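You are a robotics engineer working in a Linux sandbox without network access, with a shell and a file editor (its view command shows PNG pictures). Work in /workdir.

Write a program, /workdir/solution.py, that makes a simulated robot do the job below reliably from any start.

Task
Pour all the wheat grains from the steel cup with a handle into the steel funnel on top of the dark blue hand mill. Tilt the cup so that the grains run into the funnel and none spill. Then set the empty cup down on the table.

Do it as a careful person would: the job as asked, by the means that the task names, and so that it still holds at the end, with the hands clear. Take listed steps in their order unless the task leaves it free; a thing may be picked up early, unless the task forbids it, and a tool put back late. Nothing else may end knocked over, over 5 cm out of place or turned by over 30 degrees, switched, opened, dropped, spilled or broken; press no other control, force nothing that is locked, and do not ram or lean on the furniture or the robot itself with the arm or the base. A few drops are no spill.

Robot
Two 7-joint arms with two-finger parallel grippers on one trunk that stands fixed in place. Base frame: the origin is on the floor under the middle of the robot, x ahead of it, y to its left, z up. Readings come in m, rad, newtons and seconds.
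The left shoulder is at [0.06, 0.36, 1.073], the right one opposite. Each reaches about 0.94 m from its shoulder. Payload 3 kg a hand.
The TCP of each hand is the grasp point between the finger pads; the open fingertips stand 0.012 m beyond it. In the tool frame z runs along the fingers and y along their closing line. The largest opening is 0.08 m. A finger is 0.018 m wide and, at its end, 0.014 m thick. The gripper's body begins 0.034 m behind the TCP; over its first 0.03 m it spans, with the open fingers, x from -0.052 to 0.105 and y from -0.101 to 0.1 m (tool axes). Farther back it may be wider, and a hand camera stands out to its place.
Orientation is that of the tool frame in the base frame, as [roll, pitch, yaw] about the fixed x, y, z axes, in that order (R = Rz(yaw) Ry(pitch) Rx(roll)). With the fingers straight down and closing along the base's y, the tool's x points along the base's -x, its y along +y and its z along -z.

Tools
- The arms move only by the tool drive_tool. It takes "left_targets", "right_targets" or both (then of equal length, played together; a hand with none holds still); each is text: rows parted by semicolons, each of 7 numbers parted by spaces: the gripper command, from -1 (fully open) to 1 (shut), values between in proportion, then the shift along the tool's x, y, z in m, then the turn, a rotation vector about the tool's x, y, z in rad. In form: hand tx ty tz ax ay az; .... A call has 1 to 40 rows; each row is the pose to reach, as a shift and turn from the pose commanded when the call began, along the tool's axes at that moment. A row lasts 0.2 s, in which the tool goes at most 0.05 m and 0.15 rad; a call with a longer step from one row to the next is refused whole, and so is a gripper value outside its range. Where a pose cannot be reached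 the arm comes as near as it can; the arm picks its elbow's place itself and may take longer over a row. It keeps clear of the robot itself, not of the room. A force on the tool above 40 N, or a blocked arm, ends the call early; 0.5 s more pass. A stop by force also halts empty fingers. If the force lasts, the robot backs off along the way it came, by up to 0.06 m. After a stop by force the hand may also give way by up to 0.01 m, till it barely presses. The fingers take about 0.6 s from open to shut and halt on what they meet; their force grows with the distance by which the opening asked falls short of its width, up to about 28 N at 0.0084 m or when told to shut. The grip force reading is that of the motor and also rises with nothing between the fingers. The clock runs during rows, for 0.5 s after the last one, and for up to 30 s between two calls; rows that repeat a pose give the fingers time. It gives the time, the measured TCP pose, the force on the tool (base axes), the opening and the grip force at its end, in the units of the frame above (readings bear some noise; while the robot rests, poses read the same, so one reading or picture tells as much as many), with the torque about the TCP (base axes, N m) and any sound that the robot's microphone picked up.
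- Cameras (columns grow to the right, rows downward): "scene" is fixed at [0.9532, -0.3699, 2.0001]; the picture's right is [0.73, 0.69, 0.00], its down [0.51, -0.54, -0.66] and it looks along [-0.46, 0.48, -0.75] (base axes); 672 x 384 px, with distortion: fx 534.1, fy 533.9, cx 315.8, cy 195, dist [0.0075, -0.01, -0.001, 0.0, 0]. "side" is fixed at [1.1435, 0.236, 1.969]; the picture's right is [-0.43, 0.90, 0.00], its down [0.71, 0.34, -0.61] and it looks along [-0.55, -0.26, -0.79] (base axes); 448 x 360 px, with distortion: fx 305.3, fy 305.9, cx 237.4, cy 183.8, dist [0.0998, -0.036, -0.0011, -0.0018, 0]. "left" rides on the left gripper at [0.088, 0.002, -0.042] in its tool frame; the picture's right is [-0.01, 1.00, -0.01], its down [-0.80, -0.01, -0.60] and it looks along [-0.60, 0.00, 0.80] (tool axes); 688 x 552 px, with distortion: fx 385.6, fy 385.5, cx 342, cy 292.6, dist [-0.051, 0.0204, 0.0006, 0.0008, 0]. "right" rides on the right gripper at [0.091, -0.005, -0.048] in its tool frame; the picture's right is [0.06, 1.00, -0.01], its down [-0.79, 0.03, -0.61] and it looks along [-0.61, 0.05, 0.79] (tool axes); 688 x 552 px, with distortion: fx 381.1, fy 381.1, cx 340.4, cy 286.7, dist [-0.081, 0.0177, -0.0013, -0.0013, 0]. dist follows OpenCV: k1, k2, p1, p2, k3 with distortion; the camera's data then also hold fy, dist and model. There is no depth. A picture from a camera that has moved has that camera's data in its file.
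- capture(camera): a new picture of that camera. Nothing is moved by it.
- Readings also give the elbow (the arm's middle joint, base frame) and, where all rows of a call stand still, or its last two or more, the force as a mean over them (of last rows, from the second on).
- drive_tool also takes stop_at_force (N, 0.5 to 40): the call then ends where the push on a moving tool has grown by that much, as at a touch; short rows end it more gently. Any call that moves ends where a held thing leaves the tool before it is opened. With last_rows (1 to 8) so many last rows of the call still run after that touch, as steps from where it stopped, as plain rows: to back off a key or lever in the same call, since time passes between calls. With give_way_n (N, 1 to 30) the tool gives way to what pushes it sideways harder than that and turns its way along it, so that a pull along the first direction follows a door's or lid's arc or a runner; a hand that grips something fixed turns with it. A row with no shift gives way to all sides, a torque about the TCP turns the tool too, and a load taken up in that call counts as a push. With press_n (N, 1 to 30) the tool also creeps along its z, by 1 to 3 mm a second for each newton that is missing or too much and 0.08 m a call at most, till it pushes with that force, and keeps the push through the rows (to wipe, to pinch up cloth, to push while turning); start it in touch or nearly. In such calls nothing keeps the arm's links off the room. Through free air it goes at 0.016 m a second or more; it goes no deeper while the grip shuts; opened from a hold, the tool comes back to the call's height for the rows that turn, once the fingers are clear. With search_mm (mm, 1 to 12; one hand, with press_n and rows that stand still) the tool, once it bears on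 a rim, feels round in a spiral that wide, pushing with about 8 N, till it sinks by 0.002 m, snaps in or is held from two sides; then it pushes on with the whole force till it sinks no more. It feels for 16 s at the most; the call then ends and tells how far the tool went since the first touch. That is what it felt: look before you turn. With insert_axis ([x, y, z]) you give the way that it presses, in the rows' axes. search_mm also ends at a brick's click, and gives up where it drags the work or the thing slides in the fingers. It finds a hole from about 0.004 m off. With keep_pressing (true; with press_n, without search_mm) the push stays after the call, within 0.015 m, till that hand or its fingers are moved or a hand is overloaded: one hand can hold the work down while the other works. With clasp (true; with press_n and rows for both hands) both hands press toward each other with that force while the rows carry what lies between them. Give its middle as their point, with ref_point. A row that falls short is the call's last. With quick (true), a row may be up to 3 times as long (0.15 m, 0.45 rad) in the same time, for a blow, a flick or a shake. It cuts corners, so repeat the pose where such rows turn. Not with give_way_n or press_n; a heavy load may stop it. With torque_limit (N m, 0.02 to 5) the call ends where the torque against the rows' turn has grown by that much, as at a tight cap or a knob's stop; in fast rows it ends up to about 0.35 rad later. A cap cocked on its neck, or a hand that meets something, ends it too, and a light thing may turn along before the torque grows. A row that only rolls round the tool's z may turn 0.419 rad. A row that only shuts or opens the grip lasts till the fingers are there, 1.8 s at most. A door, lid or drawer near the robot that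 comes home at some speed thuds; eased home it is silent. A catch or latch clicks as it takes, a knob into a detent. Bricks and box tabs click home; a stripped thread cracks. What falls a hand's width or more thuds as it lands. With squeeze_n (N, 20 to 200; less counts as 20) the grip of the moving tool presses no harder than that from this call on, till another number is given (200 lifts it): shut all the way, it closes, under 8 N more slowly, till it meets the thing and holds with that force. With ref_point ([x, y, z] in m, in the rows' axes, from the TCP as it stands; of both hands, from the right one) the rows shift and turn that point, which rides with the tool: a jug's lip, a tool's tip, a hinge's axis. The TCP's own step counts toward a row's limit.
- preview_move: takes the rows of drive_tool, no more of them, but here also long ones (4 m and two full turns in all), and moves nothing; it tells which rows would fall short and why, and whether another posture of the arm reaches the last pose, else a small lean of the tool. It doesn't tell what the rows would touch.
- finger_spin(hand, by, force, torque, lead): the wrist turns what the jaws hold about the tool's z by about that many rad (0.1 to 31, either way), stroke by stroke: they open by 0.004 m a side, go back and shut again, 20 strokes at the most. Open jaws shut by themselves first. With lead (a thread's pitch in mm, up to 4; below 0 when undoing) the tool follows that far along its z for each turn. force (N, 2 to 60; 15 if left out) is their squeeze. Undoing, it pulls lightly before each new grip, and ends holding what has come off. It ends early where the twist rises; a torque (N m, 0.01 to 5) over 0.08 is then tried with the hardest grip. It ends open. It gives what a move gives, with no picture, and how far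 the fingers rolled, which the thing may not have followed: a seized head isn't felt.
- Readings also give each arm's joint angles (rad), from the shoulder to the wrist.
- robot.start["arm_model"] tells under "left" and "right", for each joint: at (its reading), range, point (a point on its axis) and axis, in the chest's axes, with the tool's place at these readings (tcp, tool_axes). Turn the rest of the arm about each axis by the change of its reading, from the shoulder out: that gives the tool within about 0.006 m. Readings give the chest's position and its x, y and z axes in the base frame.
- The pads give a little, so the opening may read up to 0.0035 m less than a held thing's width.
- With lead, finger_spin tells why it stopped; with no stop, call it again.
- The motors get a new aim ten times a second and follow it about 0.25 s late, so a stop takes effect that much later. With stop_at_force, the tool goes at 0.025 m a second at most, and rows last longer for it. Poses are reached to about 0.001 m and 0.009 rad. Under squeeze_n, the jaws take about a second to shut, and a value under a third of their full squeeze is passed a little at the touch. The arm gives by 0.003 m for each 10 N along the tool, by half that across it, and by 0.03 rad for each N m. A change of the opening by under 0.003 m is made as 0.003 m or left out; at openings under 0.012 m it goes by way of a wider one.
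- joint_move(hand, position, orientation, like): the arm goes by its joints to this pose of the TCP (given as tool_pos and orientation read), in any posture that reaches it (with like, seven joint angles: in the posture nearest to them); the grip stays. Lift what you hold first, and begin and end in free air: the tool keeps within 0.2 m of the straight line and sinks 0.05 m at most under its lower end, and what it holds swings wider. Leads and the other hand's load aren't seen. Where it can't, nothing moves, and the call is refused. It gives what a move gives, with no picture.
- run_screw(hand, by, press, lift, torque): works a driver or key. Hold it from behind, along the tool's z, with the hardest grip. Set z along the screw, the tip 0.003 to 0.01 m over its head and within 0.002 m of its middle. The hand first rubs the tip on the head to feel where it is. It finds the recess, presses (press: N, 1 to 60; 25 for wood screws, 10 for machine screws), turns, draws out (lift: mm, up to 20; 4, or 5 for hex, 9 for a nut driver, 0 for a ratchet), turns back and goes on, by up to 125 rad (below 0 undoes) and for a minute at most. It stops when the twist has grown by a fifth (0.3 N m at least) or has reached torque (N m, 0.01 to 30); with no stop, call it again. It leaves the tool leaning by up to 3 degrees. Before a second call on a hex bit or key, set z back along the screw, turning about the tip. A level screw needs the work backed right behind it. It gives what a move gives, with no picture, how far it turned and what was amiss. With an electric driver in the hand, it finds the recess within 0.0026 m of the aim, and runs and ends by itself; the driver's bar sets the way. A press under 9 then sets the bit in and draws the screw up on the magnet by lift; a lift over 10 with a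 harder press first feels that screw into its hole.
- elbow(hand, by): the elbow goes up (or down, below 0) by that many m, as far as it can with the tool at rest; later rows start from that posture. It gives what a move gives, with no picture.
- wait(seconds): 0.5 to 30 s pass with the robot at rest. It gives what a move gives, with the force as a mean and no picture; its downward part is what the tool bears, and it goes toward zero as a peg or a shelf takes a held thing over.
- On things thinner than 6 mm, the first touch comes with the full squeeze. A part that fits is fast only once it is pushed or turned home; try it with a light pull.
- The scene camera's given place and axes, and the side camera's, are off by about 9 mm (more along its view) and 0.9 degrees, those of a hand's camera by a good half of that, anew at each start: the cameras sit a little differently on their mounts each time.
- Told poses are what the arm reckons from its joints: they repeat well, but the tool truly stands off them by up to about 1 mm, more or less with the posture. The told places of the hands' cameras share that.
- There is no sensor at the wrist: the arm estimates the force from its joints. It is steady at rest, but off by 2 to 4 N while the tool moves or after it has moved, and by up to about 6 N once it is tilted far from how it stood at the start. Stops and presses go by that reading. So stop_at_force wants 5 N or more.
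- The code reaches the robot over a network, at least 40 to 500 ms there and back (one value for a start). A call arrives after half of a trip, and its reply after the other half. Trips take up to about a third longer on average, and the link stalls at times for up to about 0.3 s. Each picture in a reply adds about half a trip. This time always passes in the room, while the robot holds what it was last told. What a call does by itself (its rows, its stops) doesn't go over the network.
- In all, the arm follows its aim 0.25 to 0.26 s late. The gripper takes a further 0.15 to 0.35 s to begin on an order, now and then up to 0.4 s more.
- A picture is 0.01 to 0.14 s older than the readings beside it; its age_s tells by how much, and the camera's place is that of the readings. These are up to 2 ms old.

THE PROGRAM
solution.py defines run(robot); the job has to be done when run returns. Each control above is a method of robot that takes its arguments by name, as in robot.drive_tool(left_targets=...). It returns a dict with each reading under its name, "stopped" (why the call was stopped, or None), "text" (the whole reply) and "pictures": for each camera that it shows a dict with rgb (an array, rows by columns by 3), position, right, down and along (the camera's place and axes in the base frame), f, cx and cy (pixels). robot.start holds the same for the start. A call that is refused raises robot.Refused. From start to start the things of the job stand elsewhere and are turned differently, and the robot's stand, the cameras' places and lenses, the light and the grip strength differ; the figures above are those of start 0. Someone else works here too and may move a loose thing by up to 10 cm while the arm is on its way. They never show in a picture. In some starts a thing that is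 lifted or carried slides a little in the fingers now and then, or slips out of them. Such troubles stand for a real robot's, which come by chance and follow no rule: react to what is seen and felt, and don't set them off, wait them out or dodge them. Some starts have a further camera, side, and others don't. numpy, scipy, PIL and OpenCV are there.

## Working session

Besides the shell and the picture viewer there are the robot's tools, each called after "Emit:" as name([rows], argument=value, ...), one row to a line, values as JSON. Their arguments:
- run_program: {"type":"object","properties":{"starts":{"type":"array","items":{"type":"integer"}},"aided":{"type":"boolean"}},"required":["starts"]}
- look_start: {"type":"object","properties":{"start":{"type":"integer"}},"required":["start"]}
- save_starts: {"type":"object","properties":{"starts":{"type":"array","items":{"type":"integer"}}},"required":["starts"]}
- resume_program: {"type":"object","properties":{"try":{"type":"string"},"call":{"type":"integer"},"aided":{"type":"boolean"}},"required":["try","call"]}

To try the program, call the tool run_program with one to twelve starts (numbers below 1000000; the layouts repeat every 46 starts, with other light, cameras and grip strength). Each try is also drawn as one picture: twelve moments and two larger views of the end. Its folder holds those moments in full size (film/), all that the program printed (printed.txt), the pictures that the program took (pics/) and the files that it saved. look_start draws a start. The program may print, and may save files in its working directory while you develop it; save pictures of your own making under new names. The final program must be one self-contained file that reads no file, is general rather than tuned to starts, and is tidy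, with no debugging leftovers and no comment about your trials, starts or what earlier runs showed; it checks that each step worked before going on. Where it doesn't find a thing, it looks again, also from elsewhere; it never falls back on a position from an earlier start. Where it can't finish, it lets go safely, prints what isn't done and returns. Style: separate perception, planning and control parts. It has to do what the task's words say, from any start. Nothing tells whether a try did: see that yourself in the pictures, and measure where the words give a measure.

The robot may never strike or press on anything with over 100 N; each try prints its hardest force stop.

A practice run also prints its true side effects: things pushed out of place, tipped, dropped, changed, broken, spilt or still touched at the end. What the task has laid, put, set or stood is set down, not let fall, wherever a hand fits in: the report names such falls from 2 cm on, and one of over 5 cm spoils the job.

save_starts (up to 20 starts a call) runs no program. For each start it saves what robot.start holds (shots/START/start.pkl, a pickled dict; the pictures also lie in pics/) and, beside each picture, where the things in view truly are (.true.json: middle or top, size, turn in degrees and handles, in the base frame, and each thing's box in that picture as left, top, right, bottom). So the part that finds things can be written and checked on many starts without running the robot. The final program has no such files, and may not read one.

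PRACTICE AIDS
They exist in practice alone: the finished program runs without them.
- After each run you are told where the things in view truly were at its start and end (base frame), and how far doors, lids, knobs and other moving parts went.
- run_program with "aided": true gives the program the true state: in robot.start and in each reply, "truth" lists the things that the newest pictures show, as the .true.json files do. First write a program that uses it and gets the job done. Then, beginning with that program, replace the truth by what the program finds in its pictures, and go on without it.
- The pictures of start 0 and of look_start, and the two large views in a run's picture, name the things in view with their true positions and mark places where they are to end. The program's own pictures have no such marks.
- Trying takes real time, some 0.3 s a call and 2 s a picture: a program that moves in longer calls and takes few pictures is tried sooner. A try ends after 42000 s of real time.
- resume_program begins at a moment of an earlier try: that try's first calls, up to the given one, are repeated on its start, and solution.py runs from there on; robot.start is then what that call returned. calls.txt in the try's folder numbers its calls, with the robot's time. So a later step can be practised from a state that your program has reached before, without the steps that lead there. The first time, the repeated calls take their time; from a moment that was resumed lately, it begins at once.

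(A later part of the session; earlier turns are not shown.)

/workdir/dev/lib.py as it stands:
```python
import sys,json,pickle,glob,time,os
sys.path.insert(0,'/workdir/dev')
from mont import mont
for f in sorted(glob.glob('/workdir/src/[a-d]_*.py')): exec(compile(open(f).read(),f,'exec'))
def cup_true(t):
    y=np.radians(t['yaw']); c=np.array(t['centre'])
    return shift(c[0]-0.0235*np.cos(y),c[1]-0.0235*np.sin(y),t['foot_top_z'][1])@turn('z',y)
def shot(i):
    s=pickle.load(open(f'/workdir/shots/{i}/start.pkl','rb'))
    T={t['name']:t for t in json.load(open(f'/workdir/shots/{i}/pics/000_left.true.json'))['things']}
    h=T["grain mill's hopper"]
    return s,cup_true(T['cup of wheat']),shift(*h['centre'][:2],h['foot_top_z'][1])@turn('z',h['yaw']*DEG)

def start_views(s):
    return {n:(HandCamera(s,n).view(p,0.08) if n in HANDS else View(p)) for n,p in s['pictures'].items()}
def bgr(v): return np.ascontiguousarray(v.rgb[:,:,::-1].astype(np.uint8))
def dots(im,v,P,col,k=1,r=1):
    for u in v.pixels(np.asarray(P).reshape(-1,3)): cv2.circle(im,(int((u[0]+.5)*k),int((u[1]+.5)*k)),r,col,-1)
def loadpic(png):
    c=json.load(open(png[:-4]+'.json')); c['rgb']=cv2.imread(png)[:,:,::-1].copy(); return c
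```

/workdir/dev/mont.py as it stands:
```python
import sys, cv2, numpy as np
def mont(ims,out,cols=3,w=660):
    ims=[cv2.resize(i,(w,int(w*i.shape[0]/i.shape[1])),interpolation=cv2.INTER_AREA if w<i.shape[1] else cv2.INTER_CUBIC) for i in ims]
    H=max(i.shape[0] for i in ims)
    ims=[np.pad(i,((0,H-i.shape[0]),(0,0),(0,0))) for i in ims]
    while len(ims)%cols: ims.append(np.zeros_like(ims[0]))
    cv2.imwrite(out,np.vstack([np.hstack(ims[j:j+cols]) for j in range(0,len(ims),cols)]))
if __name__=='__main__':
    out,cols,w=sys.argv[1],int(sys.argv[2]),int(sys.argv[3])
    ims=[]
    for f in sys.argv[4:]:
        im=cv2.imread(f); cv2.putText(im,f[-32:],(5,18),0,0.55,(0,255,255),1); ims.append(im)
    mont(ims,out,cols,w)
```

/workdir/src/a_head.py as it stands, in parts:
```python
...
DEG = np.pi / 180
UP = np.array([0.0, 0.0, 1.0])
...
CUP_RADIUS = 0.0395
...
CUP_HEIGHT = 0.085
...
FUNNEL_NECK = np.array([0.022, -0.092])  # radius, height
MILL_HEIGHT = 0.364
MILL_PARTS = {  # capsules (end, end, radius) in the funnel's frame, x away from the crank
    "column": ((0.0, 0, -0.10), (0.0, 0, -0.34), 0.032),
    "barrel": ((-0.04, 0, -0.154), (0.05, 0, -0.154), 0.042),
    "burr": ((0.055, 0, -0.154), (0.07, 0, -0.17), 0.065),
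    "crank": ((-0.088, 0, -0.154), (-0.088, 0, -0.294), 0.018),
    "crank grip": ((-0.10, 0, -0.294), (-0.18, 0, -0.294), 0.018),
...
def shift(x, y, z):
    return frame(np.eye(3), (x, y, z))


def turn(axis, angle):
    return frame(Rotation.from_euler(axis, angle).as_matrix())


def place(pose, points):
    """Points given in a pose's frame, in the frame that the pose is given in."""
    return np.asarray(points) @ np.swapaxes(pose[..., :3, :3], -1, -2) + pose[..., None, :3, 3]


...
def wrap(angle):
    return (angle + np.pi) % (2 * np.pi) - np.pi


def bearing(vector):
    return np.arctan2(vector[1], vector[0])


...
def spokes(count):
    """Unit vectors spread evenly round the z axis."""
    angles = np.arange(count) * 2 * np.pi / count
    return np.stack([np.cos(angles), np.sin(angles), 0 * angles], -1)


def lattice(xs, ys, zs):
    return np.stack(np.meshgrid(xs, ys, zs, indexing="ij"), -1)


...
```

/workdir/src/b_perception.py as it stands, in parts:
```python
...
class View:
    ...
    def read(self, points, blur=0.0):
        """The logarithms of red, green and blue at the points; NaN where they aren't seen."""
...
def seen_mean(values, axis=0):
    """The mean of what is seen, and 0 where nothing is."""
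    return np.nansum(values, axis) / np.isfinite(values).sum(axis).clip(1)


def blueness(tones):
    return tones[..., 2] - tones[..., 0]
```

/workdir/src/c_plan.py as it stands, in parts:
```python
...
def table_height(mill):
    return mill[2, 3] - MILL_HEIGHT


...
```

View /workdir/viz/m.png

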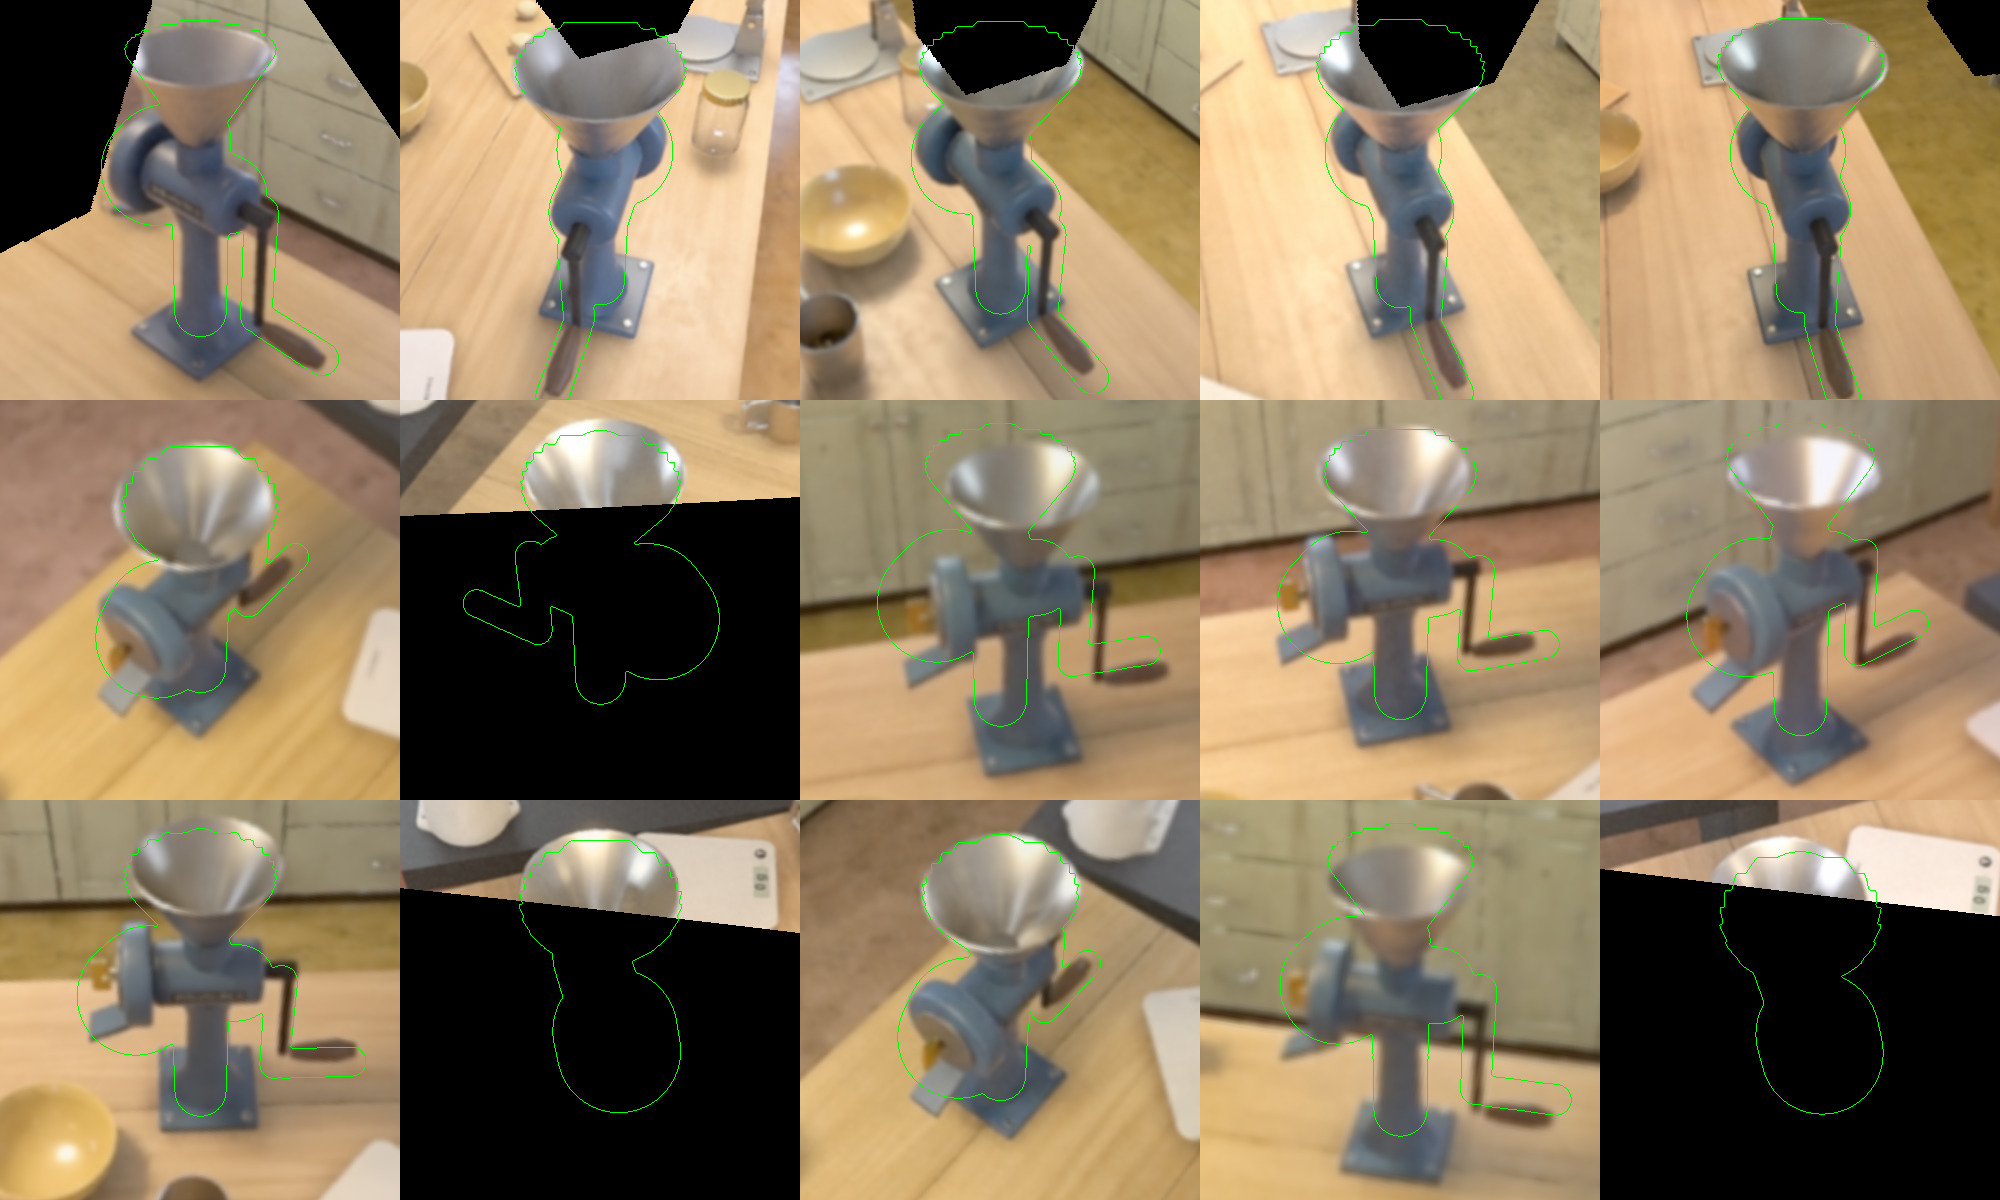

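```bash
cd /workdir && python3 - <<'E'
p='/workdir/src/a_head.py'
s=open(p).read()
a=s.index('    "barrel"'); b=s.index('}\n',a)
s=s[:a]+'''    "barrel": ((-0.04, 0, -0.154), (0.06, 0, -0.154), 0.04),
    "burr": ((0.07, 0, -0.154), (0.08, 0, -0.154), 0.056),
    "chute": ((0.08, 0, -0.205), (0.11, 0, -0.225), 0.025),
    "crank": ((-0.083, 0, -0.154), (-0.083, 0, -0.288), 0.018),
    "crank grip": ((-0.10, 0, -0.288), (-0.165, 0, -0.288), 0.018),
'''+s[b:]
open(p,'w').write(s)
E
cat >> src/b_perception.py <<'E'
def locate_mill(views):
    """Roughly where the funnel is: over the dark blue column that the views agree on."""
    tops = lattice(np.arange(0.3, 1.1, 0.012), np.arange(-0.8, 0.8, 0.012), [WORKTOP + MILL_HEIGHT])
    columns = tops - np.linspace(0.12, 0.36, 13)[:, None] * UP
    votes = []
    for view in views:
        tones = view.read(columns, blur=0.006)
        blue = (4 * (blueness(tones) + 0.1)).clip(0, 1) * (tones[..., 0] < np.log(110))
        votes.append(np.where(np.isnan(blue), 0.3, blue).mean(-1))
    merit = ndimage.gaussian_filter(np.mean(votes, 0), 1)
    return tops.reshape(-1, 3)[merit.argmax()] if merit.max() > 0.45 else None


def mill_pose(views, top):
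    """The funnel's frame, turned so that barrel and crank lie on what is dark."""
    poses = np.array([shift(*top) @ turn("z", yaw) for yaw in np.arange(0, 360, 2) * DEG])
    parts = np.vstack([np.linspace(*MILL_PARTS[name][:2], 8) for name in ("barrel", "crank", "crank grip")])
    lightness = np.hstack([view.read(place(poses, parts), blur=0.004)[..., 0] for view in views])
    return poses[seen_mean(lightness - np.nanmean(lightness), 1).argmin()]


def locate_cups(views, table):
    """Roughly where the views agree on a dark round mouth of the cup's size, best first."""
    cell = 0.004
    plane = lattice(np.arange(0.15, 1.15, cell), np.arange(-0.9, 0.9, cell), [table + CUP_HEIGHT])[:, :, 0]
    merit, seen = 0, 0
    for view in views:
        light = view.read(plane, blur=0.003).mean(-1)
        rises = [np.roll(light, -np.rint(spoke * (CUP_RADIUS + 0.005) / cell).astype(int), (0, 1))
                 - np.roll(light, -np.rint(spoke * (CUP_RADIUS - 0.012) / cell).astype(int), (0, 1))
                 for spoke in spokes(20)[:, :2]]
        merit = merit + ndimage.maximum_filter(np.nan_to_num(rises).clip(-0.6, 0.6).mean(0), 3)
        seen = seen + np.isfinite(light)
    merit = ndimage.gaussian_filter(merit / (seen + 0.5), 1)
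    peaks = (merit == ndimage.maximum_filter(merit, 21)) & (merit > 0.15)
    locate_cups.m=np.sort(merit[peaks])[::-1]
    return list(plane[peaks][np.argsort(-merit[peaks])][:3])


def bare_spots(views, mill):
    """Points on the table top, and how far the plain, bare wood reaches round each."""
    cell = 0.004
    top = lattice(np.arange(0.15, 1.1, cell), np.arange(-0.8, 0.8, cell), [table_height(mill)])[:, :, 0]
    near_mill = norm(top[..., :2] - mill[:2, 3], axis=-1) < 0.25
    margins = []
    for view in views:
        tones = ndimage.median_filter(np.nan_to_num(view.read(top, blur=0.002)), (5, 5, 1))
        steps = ndimage.morphological_gradient(tones, (3, 3, 1)).max(-1)
        wood = np.median(blueness(tones)[near_mill & (steps < 0.1) & (tones[..., 0] > 0)])
        plain = (steps < 0.12) & (np.abs(blueness(tones) - wood) < 0.35) & (tones[..., 0] > 0)
        margin = ndimage.distance_transform_edt(plain) * cell
        patches, _ = ndimage.label(margin > 0.012)
        table = np.bincount(patches[near_mill], minlength=2)[1:].argmax() + 1
        margins.append(margin * (patches == table))
    bare_spots.dbg=(plain,tones)
    return top, margins


E
sed -i 's/^MILL_HEIGHT = 0.364/MILL_HEIGHT = 0.364\nWORKTOP = 0.86  # usual height of a work table: where the search for the mill begins/' src/a_head.py
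cat > dev/t_coarse.py <<'E'
from lib import *
ims=[]
for i in range(34):
    s,cup,mill=shot(i); t=time.time(); V=start_views(s); H=[V['left'],V['right']]
    top=locate_mill(V.values()); top2=locate_mill(H)
    m=mill_pose(H,mill[:3,3]); c=locate_cups(H,table_height(mill))
    print(i,((top-mill[:3,3])*1000).round(),((top2-mill[:3,3])*1000).round(),'yaw',round(wrap(bearing(m[:3,0])-bearing(mill[:3,0]))/DEG),'cup',((c[0]-cup[:3,3])*1000).round(),locate_cups.m[:3].round(2),'%.1f'%(time.time()-t))
    P,M=bare_spots([V['left']],mill); plain,tones=bare_spots.dbg
    im=(np.exp(tones)-10).clip(0,255)[:,:,::-1]; im[~plain]*=0.4; im[M[0]>0,0]+=60; im[M[0]>0.055,0]=255
    ims.append(im.clip(0,255).astype(np.uint8)[::-1,::-1][:,30:320])
mont(ims,'viz/m.png',7,ims[0].shape[1])
E
python3 dev/t_coarse.py
```

```text
0 [ 19. -17.  -4.] [-29.   7.  -4.] yaw 155 cup [-5.  2.  0.] [0.46 0.35 0.29] 0.7
1 [-22.  -5.   3.] [-34.   7.   3.] yaw 2 cup [-5. -6.  0.] [0.44 0.31 0.25] 0.6
2 [ 2. -4.  6.] [-22.   8.   6.] yaw 163 cup [ 1.  4. -1.] [0.48 0.25 0.24] 0.6
3 [  3. -11.  -5.] [-9.  1. -5.] yaw 139 cup [-4.  2.  0.] [0.47 0.29 0.29] 0.7
4 [ 1.  4. 10.] [ 1.  4. 10.] yaw -1 cup [ 2.  2. -1.] [0.46 0.33 0.3 ] 0.6
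5 [-15.   4.  -1.] [-15.   4.  -1.] yaw 1 cup [ 3.  4. -1.] [0.48 0.44 0.4 ] 0.6
6 [-9. -1.  4.] [-9. -1.  4.] yaw 157 cup [1. 0. 0.] [0.48 0.35 0.3 ] 0.7
7 [ 17. -15.  -8.] [-7. -3. -8.] yaw 151 cup [-1. -5.  0.] [0.45 0.34 0.27] 0.7
8 [-19.   1.   4.] [-19.   1.   4.] yaw 145 cup [-3. -1.  0.] [0.47 0.26 0.25] 0.6
9 [-18.  -4.  10.] [-30.   8.  10.] yaw 1 cup [-521.  139.   -0.] [0.7  0.46 0.3 ] 0.7
10 [  5. -11.   2.] [-19.   1.   2.] yaw 2 cup [-4. -3.  0.] [0.42 0.29 0.25] 0.6
11 [-13.   1.   1.] [-13.   1.   1.] yaw 2 cup [1. 1. 0.] [0.48 0.4  0.29] 0.6
12 [-3. -5. -4.] [-27.   7.  -4.] yaw 2 cup [-6. -3. -1.] [0.39 0.27 0.23] 0.6
13 [-8. -1.  4.] [-20.  -1.   4.] yaw 151 cup [ 0. -3. -1.] [0.47 0.4  0.38] 0.7
14 [-13.   4.  10.] [-13.   4.  10.] yaw 0 cup [-4.  0. -1.] [0.47 0.28 0.26] 0.6
15 [-4. -5.  1.] [-28.   7.   1.] yaw -3 cup [-5. -2.  0.] [0.53 0.3  0.26] 0.7
16 [-7. -5.  8.] [-7. -5.  8.] yaw 4 cup [ 2. -5. -1.] [0.47 0.28 0.24] 0.7
17 [-1. -8. -2.] [-13.  -8.  -2.] yaw 0 cup [-658.  -37.    0.] [0.54 0.48 0.3 ] 0.7
18 [-9. -4.  9.] [-33.   8.   9.] yaw 0 cup [-12.   0.  -1.] [0.48 0.43 0.25] 0.7
19 [-28.   3.   1.] [-40.  15.   1.] yaw -2 cup [-5.  2.  0.] [0.47 0.38 0.33] 0.6
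20 [-13.   7.   2.] [-1. -5.  2.] yaw 161 cup [-5. -2. -1.] [0.42 0.34 0.32] 0.7
21 [-17.   2.  -4.] [-17.   2.  -4.] yaw 0 cup [-552.  -42.    0.] [0.6  0.54 0.45] 0.7
22 [-10.   2.   3.] [-22.   2.   3.] yaw 2 cup [-7. -8.  0.] [0.43 0.27 0.27] 0.6
23 [-15.  -9.   7.] [-27.   3.   7.] yaw 150 cup [-3. -1. -1.] [0.47 0.46 0.4 ] 0.7
24 [-14.  -7.   2.] [-14.  -7.   2.] yaw 1 cup [-1. -4. -1.] [0.47 0.28 0.27] 0.7
25 [-18.  -6.   2.] [-6. -6.  2.] yaw 152 cup [ 1. -4.  0.] [0.46 0.39 0.24] 0.6
26 [ 5. -7. -4.] [-19.   5.  -4.] yaw 3 cup [-2. -4.  0.] [0.45 0.41 0.35] 0.6
27 [-9. -4. -2.] [-9. -4. -2.] yaw 152 cup [-5.  1. -1.] [0.48 0.46 0.38] 0.7
28 [-38.   4.  10.] [-26.   4.  10.] yaw 155 cup [-7. -2. -1.] [0.47 0.28 0.25] 0.6
29 [-12. -10.  -9.] [-24.   2.  -9.] yaw 1 cup [-9. -4. -1.] [0.48 0.33 0.24] 0.6
30 [-6. -3.  0.] [-18.  -3.   0.] yaw 152 cup [-2. -4.  0.] [0.47 0.4  0.32] 0.7
31 [  0. -10.  -6.] [-12.   2.  -6.] yaw -1 cup [-580. -460.    0.] [0.4  0.39 0.33] 0.6
32 [-39.  14.   6.] [-39.  14.   6.] yaw 2 cup [-2. -4.  0.] [0.47 0.32 0.27] 0.6
33 [-3.  0.  0.] [-27.   0.   0.] yaw 2 cup [-617. -195.    0.] [0.71 0.68 0.45] 0.7
```

View /workdir/viz/m.png

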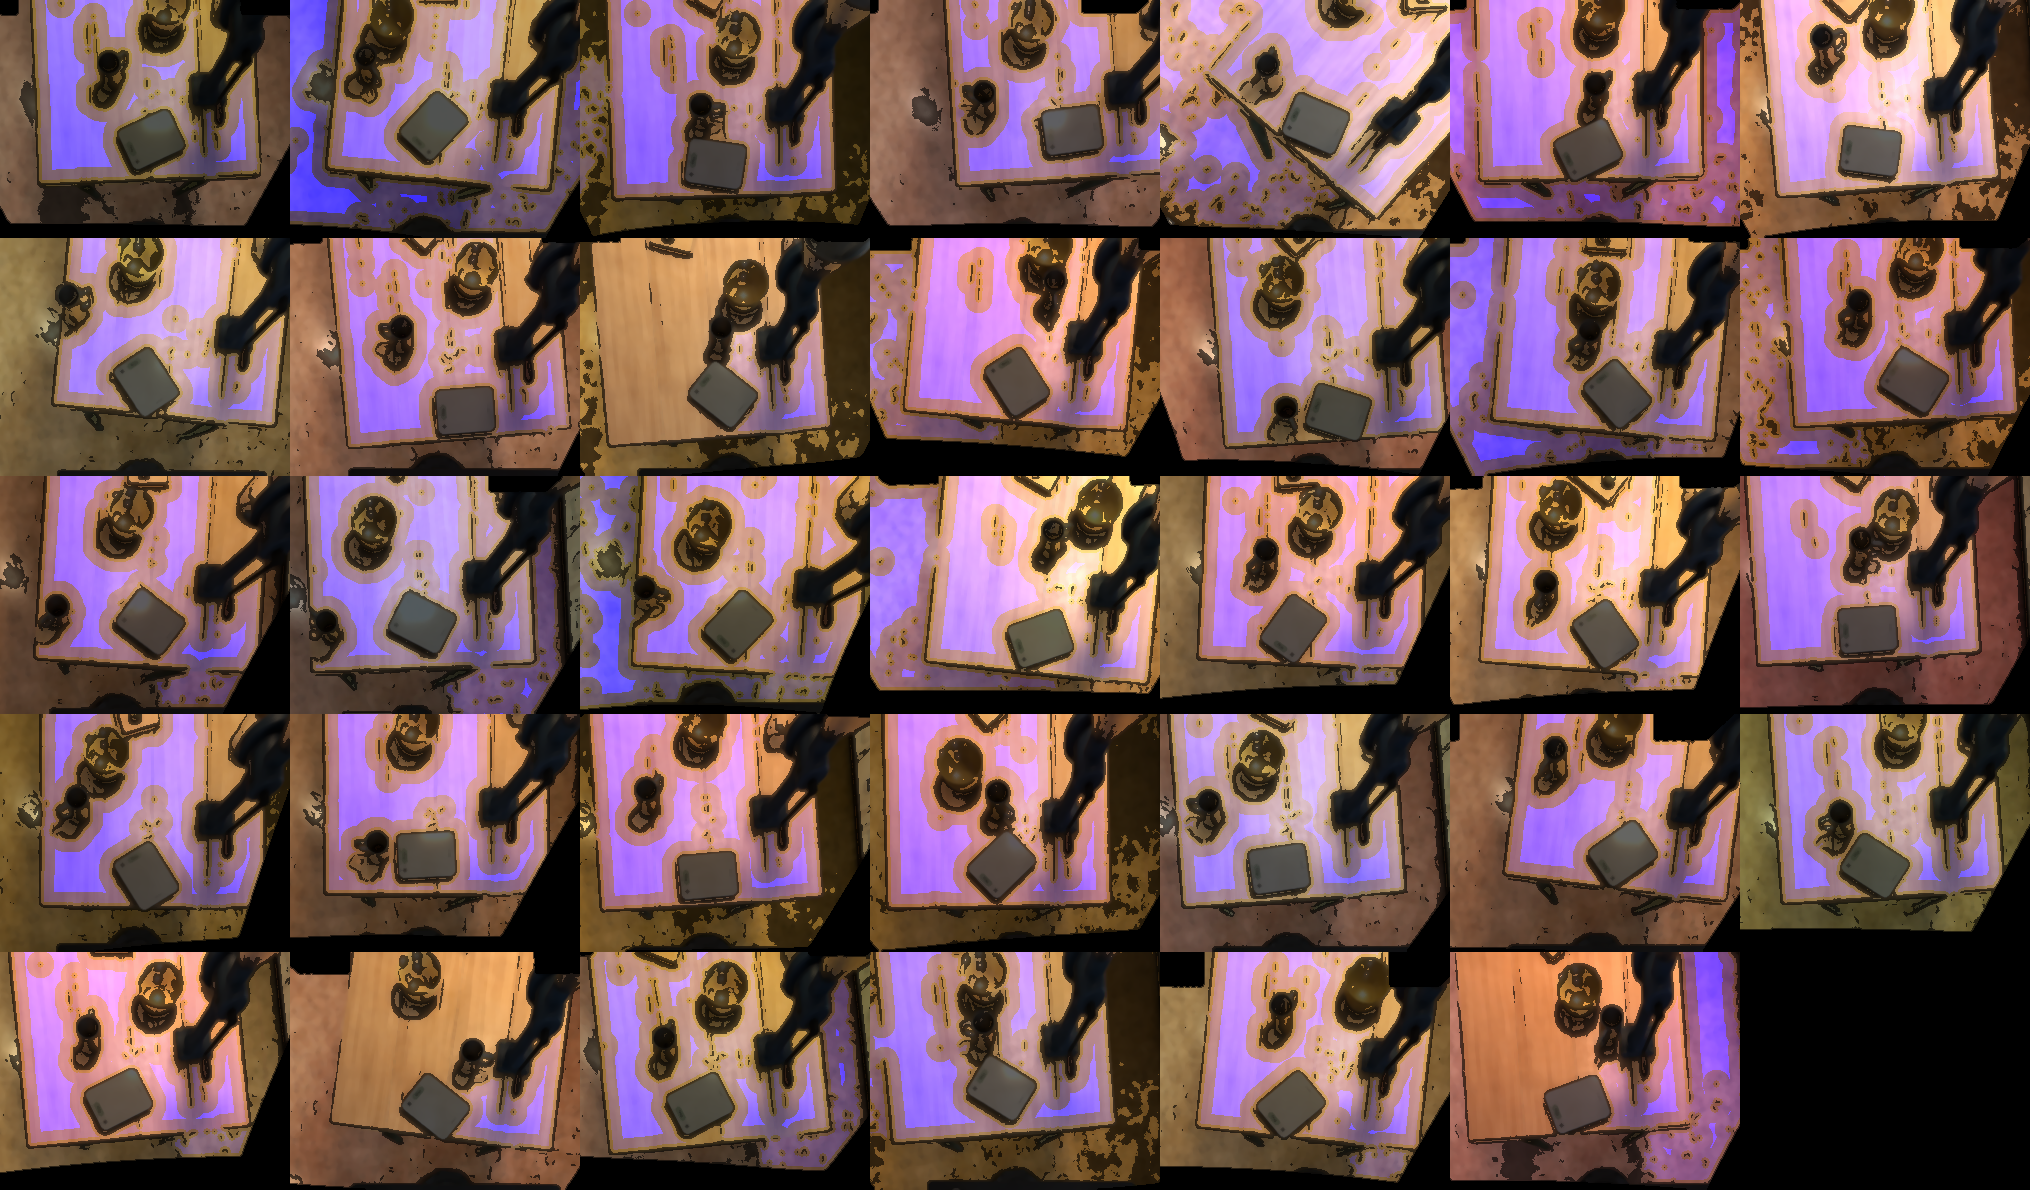

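```bash
cd /workdir && python3 - <<'E'
p='/workdir/src/b_perception.py'
s=open(p).read()
s=s[:s.index('def mill_pose')]+'''def mill_pose(views, top):
    """The funnel's frame, turned so that the crank's grip lies on a dark bar."""
    poses = np.array([shift(*top) @ turn("z", yaw) for yaw in np.arange(360) * DEG])
    bar = np.linspace(*MILL_PARTS["crank grip"][:2], 8)
    merit = 0
    for view in views:
        on, left, right = (view.read(place(poses, bar + [0, y, 0]), blur=0.004)[..., 1] for y in (0, 0.025, -0.025))
        merit = merit + np.nan_to_num(np.minimum(left, right) - on).clip(0, 1).sum(1)
    return poses[ndimage.gaussian_filter1d(merit, 2, mode="wrap").argmax()]


def locate_cups(views, table):
    """Roughly where the views show a dark round mouth of the cup's size, best first."""
    cell = 0.003
    plane = lattice(np.arange(0.2, 1.15, cell), np.arange(-0.9, 0.9, cell), [table + CUP_HEIGHT])[:, :, 0]
    merit = 0
    for view in views:
        light = view.read(plane, blur=0.002).mean(-1)
        inside, outside = ([np.roll(light, -np.rint(spoke * radius / cell).astype(int), (0, 1))
                            for spoke in spokes(24)[:, :2]] for radius in (CUP_RADIUS - 0.009, CUP_RADIUS + 0.003))
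        rise = np.nan_to_num(np.subtract(outside, inside) / 0.4).clip(-1, 1).mean(0)
        merit = merit + ndimage.maximum_filter(rise.clip(0) ** 3, 7)
    merit = ndimage.gaussian_filter(merit, 1.5)
    peaks = (merit == ndimage.maximum_filter(merit, 27)) & (merit > 0.15)
    locate_cups.m=np.sort(merit[peaks])[::-1]
    return list(plane[peaks][np.argsort(-merit[peaks])][:3])


def table_edges(tones, middle, cell):
    """Long straight steps in a top view, as (outward direction, distance from the middle cell)."""
    outward = spokes(360)[:, :2]
    distances = np.arange(0.1, 0.9, cell)
    lines = (distances[:, None, None] * outward[:, None, None]
             + np.linspace(-0.3, 0.3, 31)[:, None] * outward[:, None, None, ::-1] * [-1, 1])
    cells = (middle + lines / cell).astype(np.float32).reshape(len(outward), -1, 2)
    along = cv2.remap(np.dstack([tones, blueness(tones)]), cells[..., 1], cells[..., 0], cv2.INTER_LINEAR)
    along = along.reshape(*lines.shape[:3], -1)
    step = np.abs(np.median(along[:, 4:] - along[:, :-4], axis=2)).max(-1)
    table_edges.step=step
    return [(outward[i], distances[j + 2]) for i, j in
            np.argwhere((step > 0.09) & (step == ndimage.maximum_filter(step, (15, 7), mode="wrap")))]


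def bare_table(view, mill):
    """Points on the table top, and how far the plain, bare wood reaches round each."""
    cell = 0.004
    top = lattice(np.arange(0.1, 1.2, cell), np.arange(-0.9, 0.9, cell), [table_height(mill)])[:, :, 0]
    from_mill = top[..., :2] - mill[:2, 3]
    tones = np.nan_to_num(view.read(top))
    tones = ndimage.grey_opening(ndimage.grey_closing(tones, (5, 5, 1)), (5, 5, 1))  # without seams and glints
    plain = (ndimage.morphological_gradient(tones, (3, 3, 1)).max(-1) < 0.16) & (tones[..., 0] > 0)
    wood = np.median(blueness(tones)[plain & (norm(from_mill, axis=-1) < 0.25) & (blueness(tones) < -0.3)])
    plain &= np.abs(blueness(tones) - wood) < 0.35
    for outward, distance in table_edges(tones, -from_mill[0, 0] / cell, cell):
        plain &= from_mill @ outward < distance - 0.015
    bare_table.dbg=(plain,tones)
    return top, ndimage.distance_transform_edt(plain) * cell


'''
open(p,'w').write(s)
E
cat > dev/t_coarse.py <<'E'
from lib import *
ims=[]
for i in range(34):
    s,cup,mill=shot(i); t=time.time(); V=start_views(s); H=[V['left'],V['right']]
    m=mill_pose(H,mill[:3,3]); c=locate_cups(H,table_height(mill))
    P,M=bare_table(V['left'],mill); plain,tones=bare_table.dbg
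    st=table_edges.step; pk=np.sort(st[st==ndimage.maximum_filter(st,(15,7),mode='wrap')])[::-1][:7]
    print(i,'yaw',round(wrap(bearing(m[:3,0])-bearing(mill[:3,0]))/DEG),'cup',((c[0]-cup[:3,3])*1000).round(),locate_cups.m[:3].round(2),pk.round(2),'%.1f'%(time.time()-t))
    im=(np.exp(tones)-10).clip(0,255)[:,:,::-1]; im[~plain]*=0.4; im[M>0.055,0]=255
    ims.append(im.clip(0,255).astype(np.uint8)[::-1,::-1][20:,55:340])
mont(ims,'viz/m.png',7,ims[0].shape[1])
E
python3 dev/t_coarse.py
```

```text
0 yaw -3 cup [-6.  1.  0.] [1.96 0.57 0.41] [5.24 4.68 4.28 0.83 0.45 0.35 0.27] 0.9
1 yaw 2 cup [-3. -5.  0.] [1.96 0.38 0.34] [5.33 4.64 3.86 0.96 0.64 0.48 0.44] 0.8
2 yaw -3 cup [-0.  3. -1.] [2.   0.45 0.38] [5.12 4.57 4.54 1.18 0.82 0.58 0.51] 0.9
3 yaw -4 cup [-3. -0.  0.] [1.97 0.46 0.35] [4.78 4.64 1.05 0.57 0.49 0.37 0.29] 0.8
4 yaw -1 cup [ 3.  3. -1.] [1.99 0.44 0.33] [5.17 5.09 5.09 5.09 5.09 5.09 5.09] 0.9
5 yaw -2 cup [ 2.  2. -1.] [2.   0.85 0.37] [5.54 5.54 5.15 4.98 4.96 4.94 0.71] 0.9
6 yaw -3 cup [1. 1. 0.] [2.   0.38 0.33] [5.58 5.07 4.82 0.98 0.54 0.48 0.4 ] 0.8
7 yaw -1 cup [ 2. -3.  0.] [1.97 0.39 0.32] [5.46 4.89 4.64 1.   0.53 0.44 0.39] 0.9
8 yaw -1 cup [-1. -0.  0.] [1.99 0.51 0.47] [5.34 4.93 3.91 0.9  0.66 0.66 0.61] 0.8
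9 yaw -2 cup [ 6. -0. -0.] [1.9  0.92 0.37] [5.34 4.85 4.83 0.91 0.6  0.39 0.38] 0.9
10 yaw 0 cup [-6. -4.  0.] [1.85 0.65 0.43] [5.52 5.09 4.98 4.61 0.66 0.42 0.23] 0.8
11 yaw -2 cup [2. 1. 0.] [2.   0.5  0.39] [5.12 4.97 4.09 0.72 0.48 0.34 0.24] 0.8
12 yaw 0 cup [-3. -3. -1.] [1.53 0.46 0.32] [5.12 4.77 4.77 4.51 4.51 0.35 0.33] 0.9
13 yaw 0 cup [-1. -3. -1.] [1.99 0.38 0.37] [5.28 4.95 4.95 3.89 3.89 0.98 0.55] 0.8
14 yaw -3 cup [-4.  1. -1.] [1.99 0.37 0.35] [5.   4.63 3.8  0.51 0.49 0.42 0.23] 0.9
15 yaw -2 cup [-5. -4.  0.] [1.03 0.45 0.41] [5.2  4.69 3.93 1.05 0.75 0.54 0.42] 0.8
16 yaw 1 cup [ 2. -7. -1.] [1.99 0.34 0.31] [5.29 5.07 3.86 0.78 0.41 0.22 0.22] 0.8
17 yaw 0 cup [-5. -4.  0.] [2.   0.76 0.41] [5.39 5.39 5.12 4.64 0.44 0.35 0.33] 0.8
18 yaw -2 cup [-11.   1.  -1.] [2.   0.36 0.33] [5.18 4.77 4.49 4.49 0.38 0.29 0.28] 0.8
19 yaw -1 cup [-7.  1.  0.] [1.99 0.38 0.3 ] [5.32 5.1  4.74 0.33 0.32 0.27 0.22] 0.8
20 yaw -1 cup [-7. -1. -1.] [1.87 0.47 0.4 ] [5.43 4.84 4.53 0.92 0.54 0.37 0.37] 0.8
21 yaw -2 cup [-1. -1.  0.] [1.95 0.4  0.35] [5.04 4.75 4.25 4.25 0.32 0.3  0.27] 0.8
22 yaw -1 cup [-8. -6.  0.] [1.9  0.37 0.34] [5.42 5.42 5.42 5.42 4.82 3.97 0.4 ] 0.8
23 yaw -2 cup [-1. -1. -1.] [1.99 0.4  0.35] [5.46 4.92 4.55 1.14 0.69 0.55 0.47] 0.8
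24 yaw -1 cup [ 2. -5. -1.] [1.99 0.63 0.48] [5.43 4.73 4.72 1.05 0.79 0.5  0.39] 0.8
25 yaw -2 cup [ 0. -4.  0.] [1.97 0.37 0.31] [5.44 4.84 4.07 4.07 0.9  0.62 0.49] 0.9
26 yaw 0 cup [-0. -6.  0.] [1.95 0.3  0.3 ] [4.86 3.98 0.52 0.34 0.33 0.32 0.22] 0.9
27 yaw -2 cup [-2.  1. -1.] [2.   0.41 0.38] [5.39 5.39 5.39 5.39 4.77 4.44 0.92] 0.9
28 yaw -2 cup [-9. -4. -1.] [1.99 0.5  0.41] [5.58 4.95 4.57 0.78 0.36 0.36 0.36] 0.8
29 yaw 0 cup [-11.  -4.  -1.] [2.   0.34 0.33] [5.26 4.91 3.96 0.74 0.68 0.46 0.31] 0.9
30 yaw -2 cup [-1. -3.  0.] [1.99 0.39 0.39] [5.4  4.76 4.47 0.89 0.47 0.36 0.32] 0.8
31 yaw -2 cup [4. 3. 0.] [1.52 0.39 0.31] [5.37 4.85 4.02 1.15 0.8  0.78 0.51] 0.9
32 yaw 0 cup [ 0. -3.  0.] [1.99 0.52 0.46] [5.33 4.88 4.44 0.31 0.23 0.2  0.19] 0.9
33 yaw -1 cup [-3. -3.  0.] [1.94 0.47 0.37] [5.57 4.97 4.42 0.58 0.37 0.3  0.25] 0.8
```

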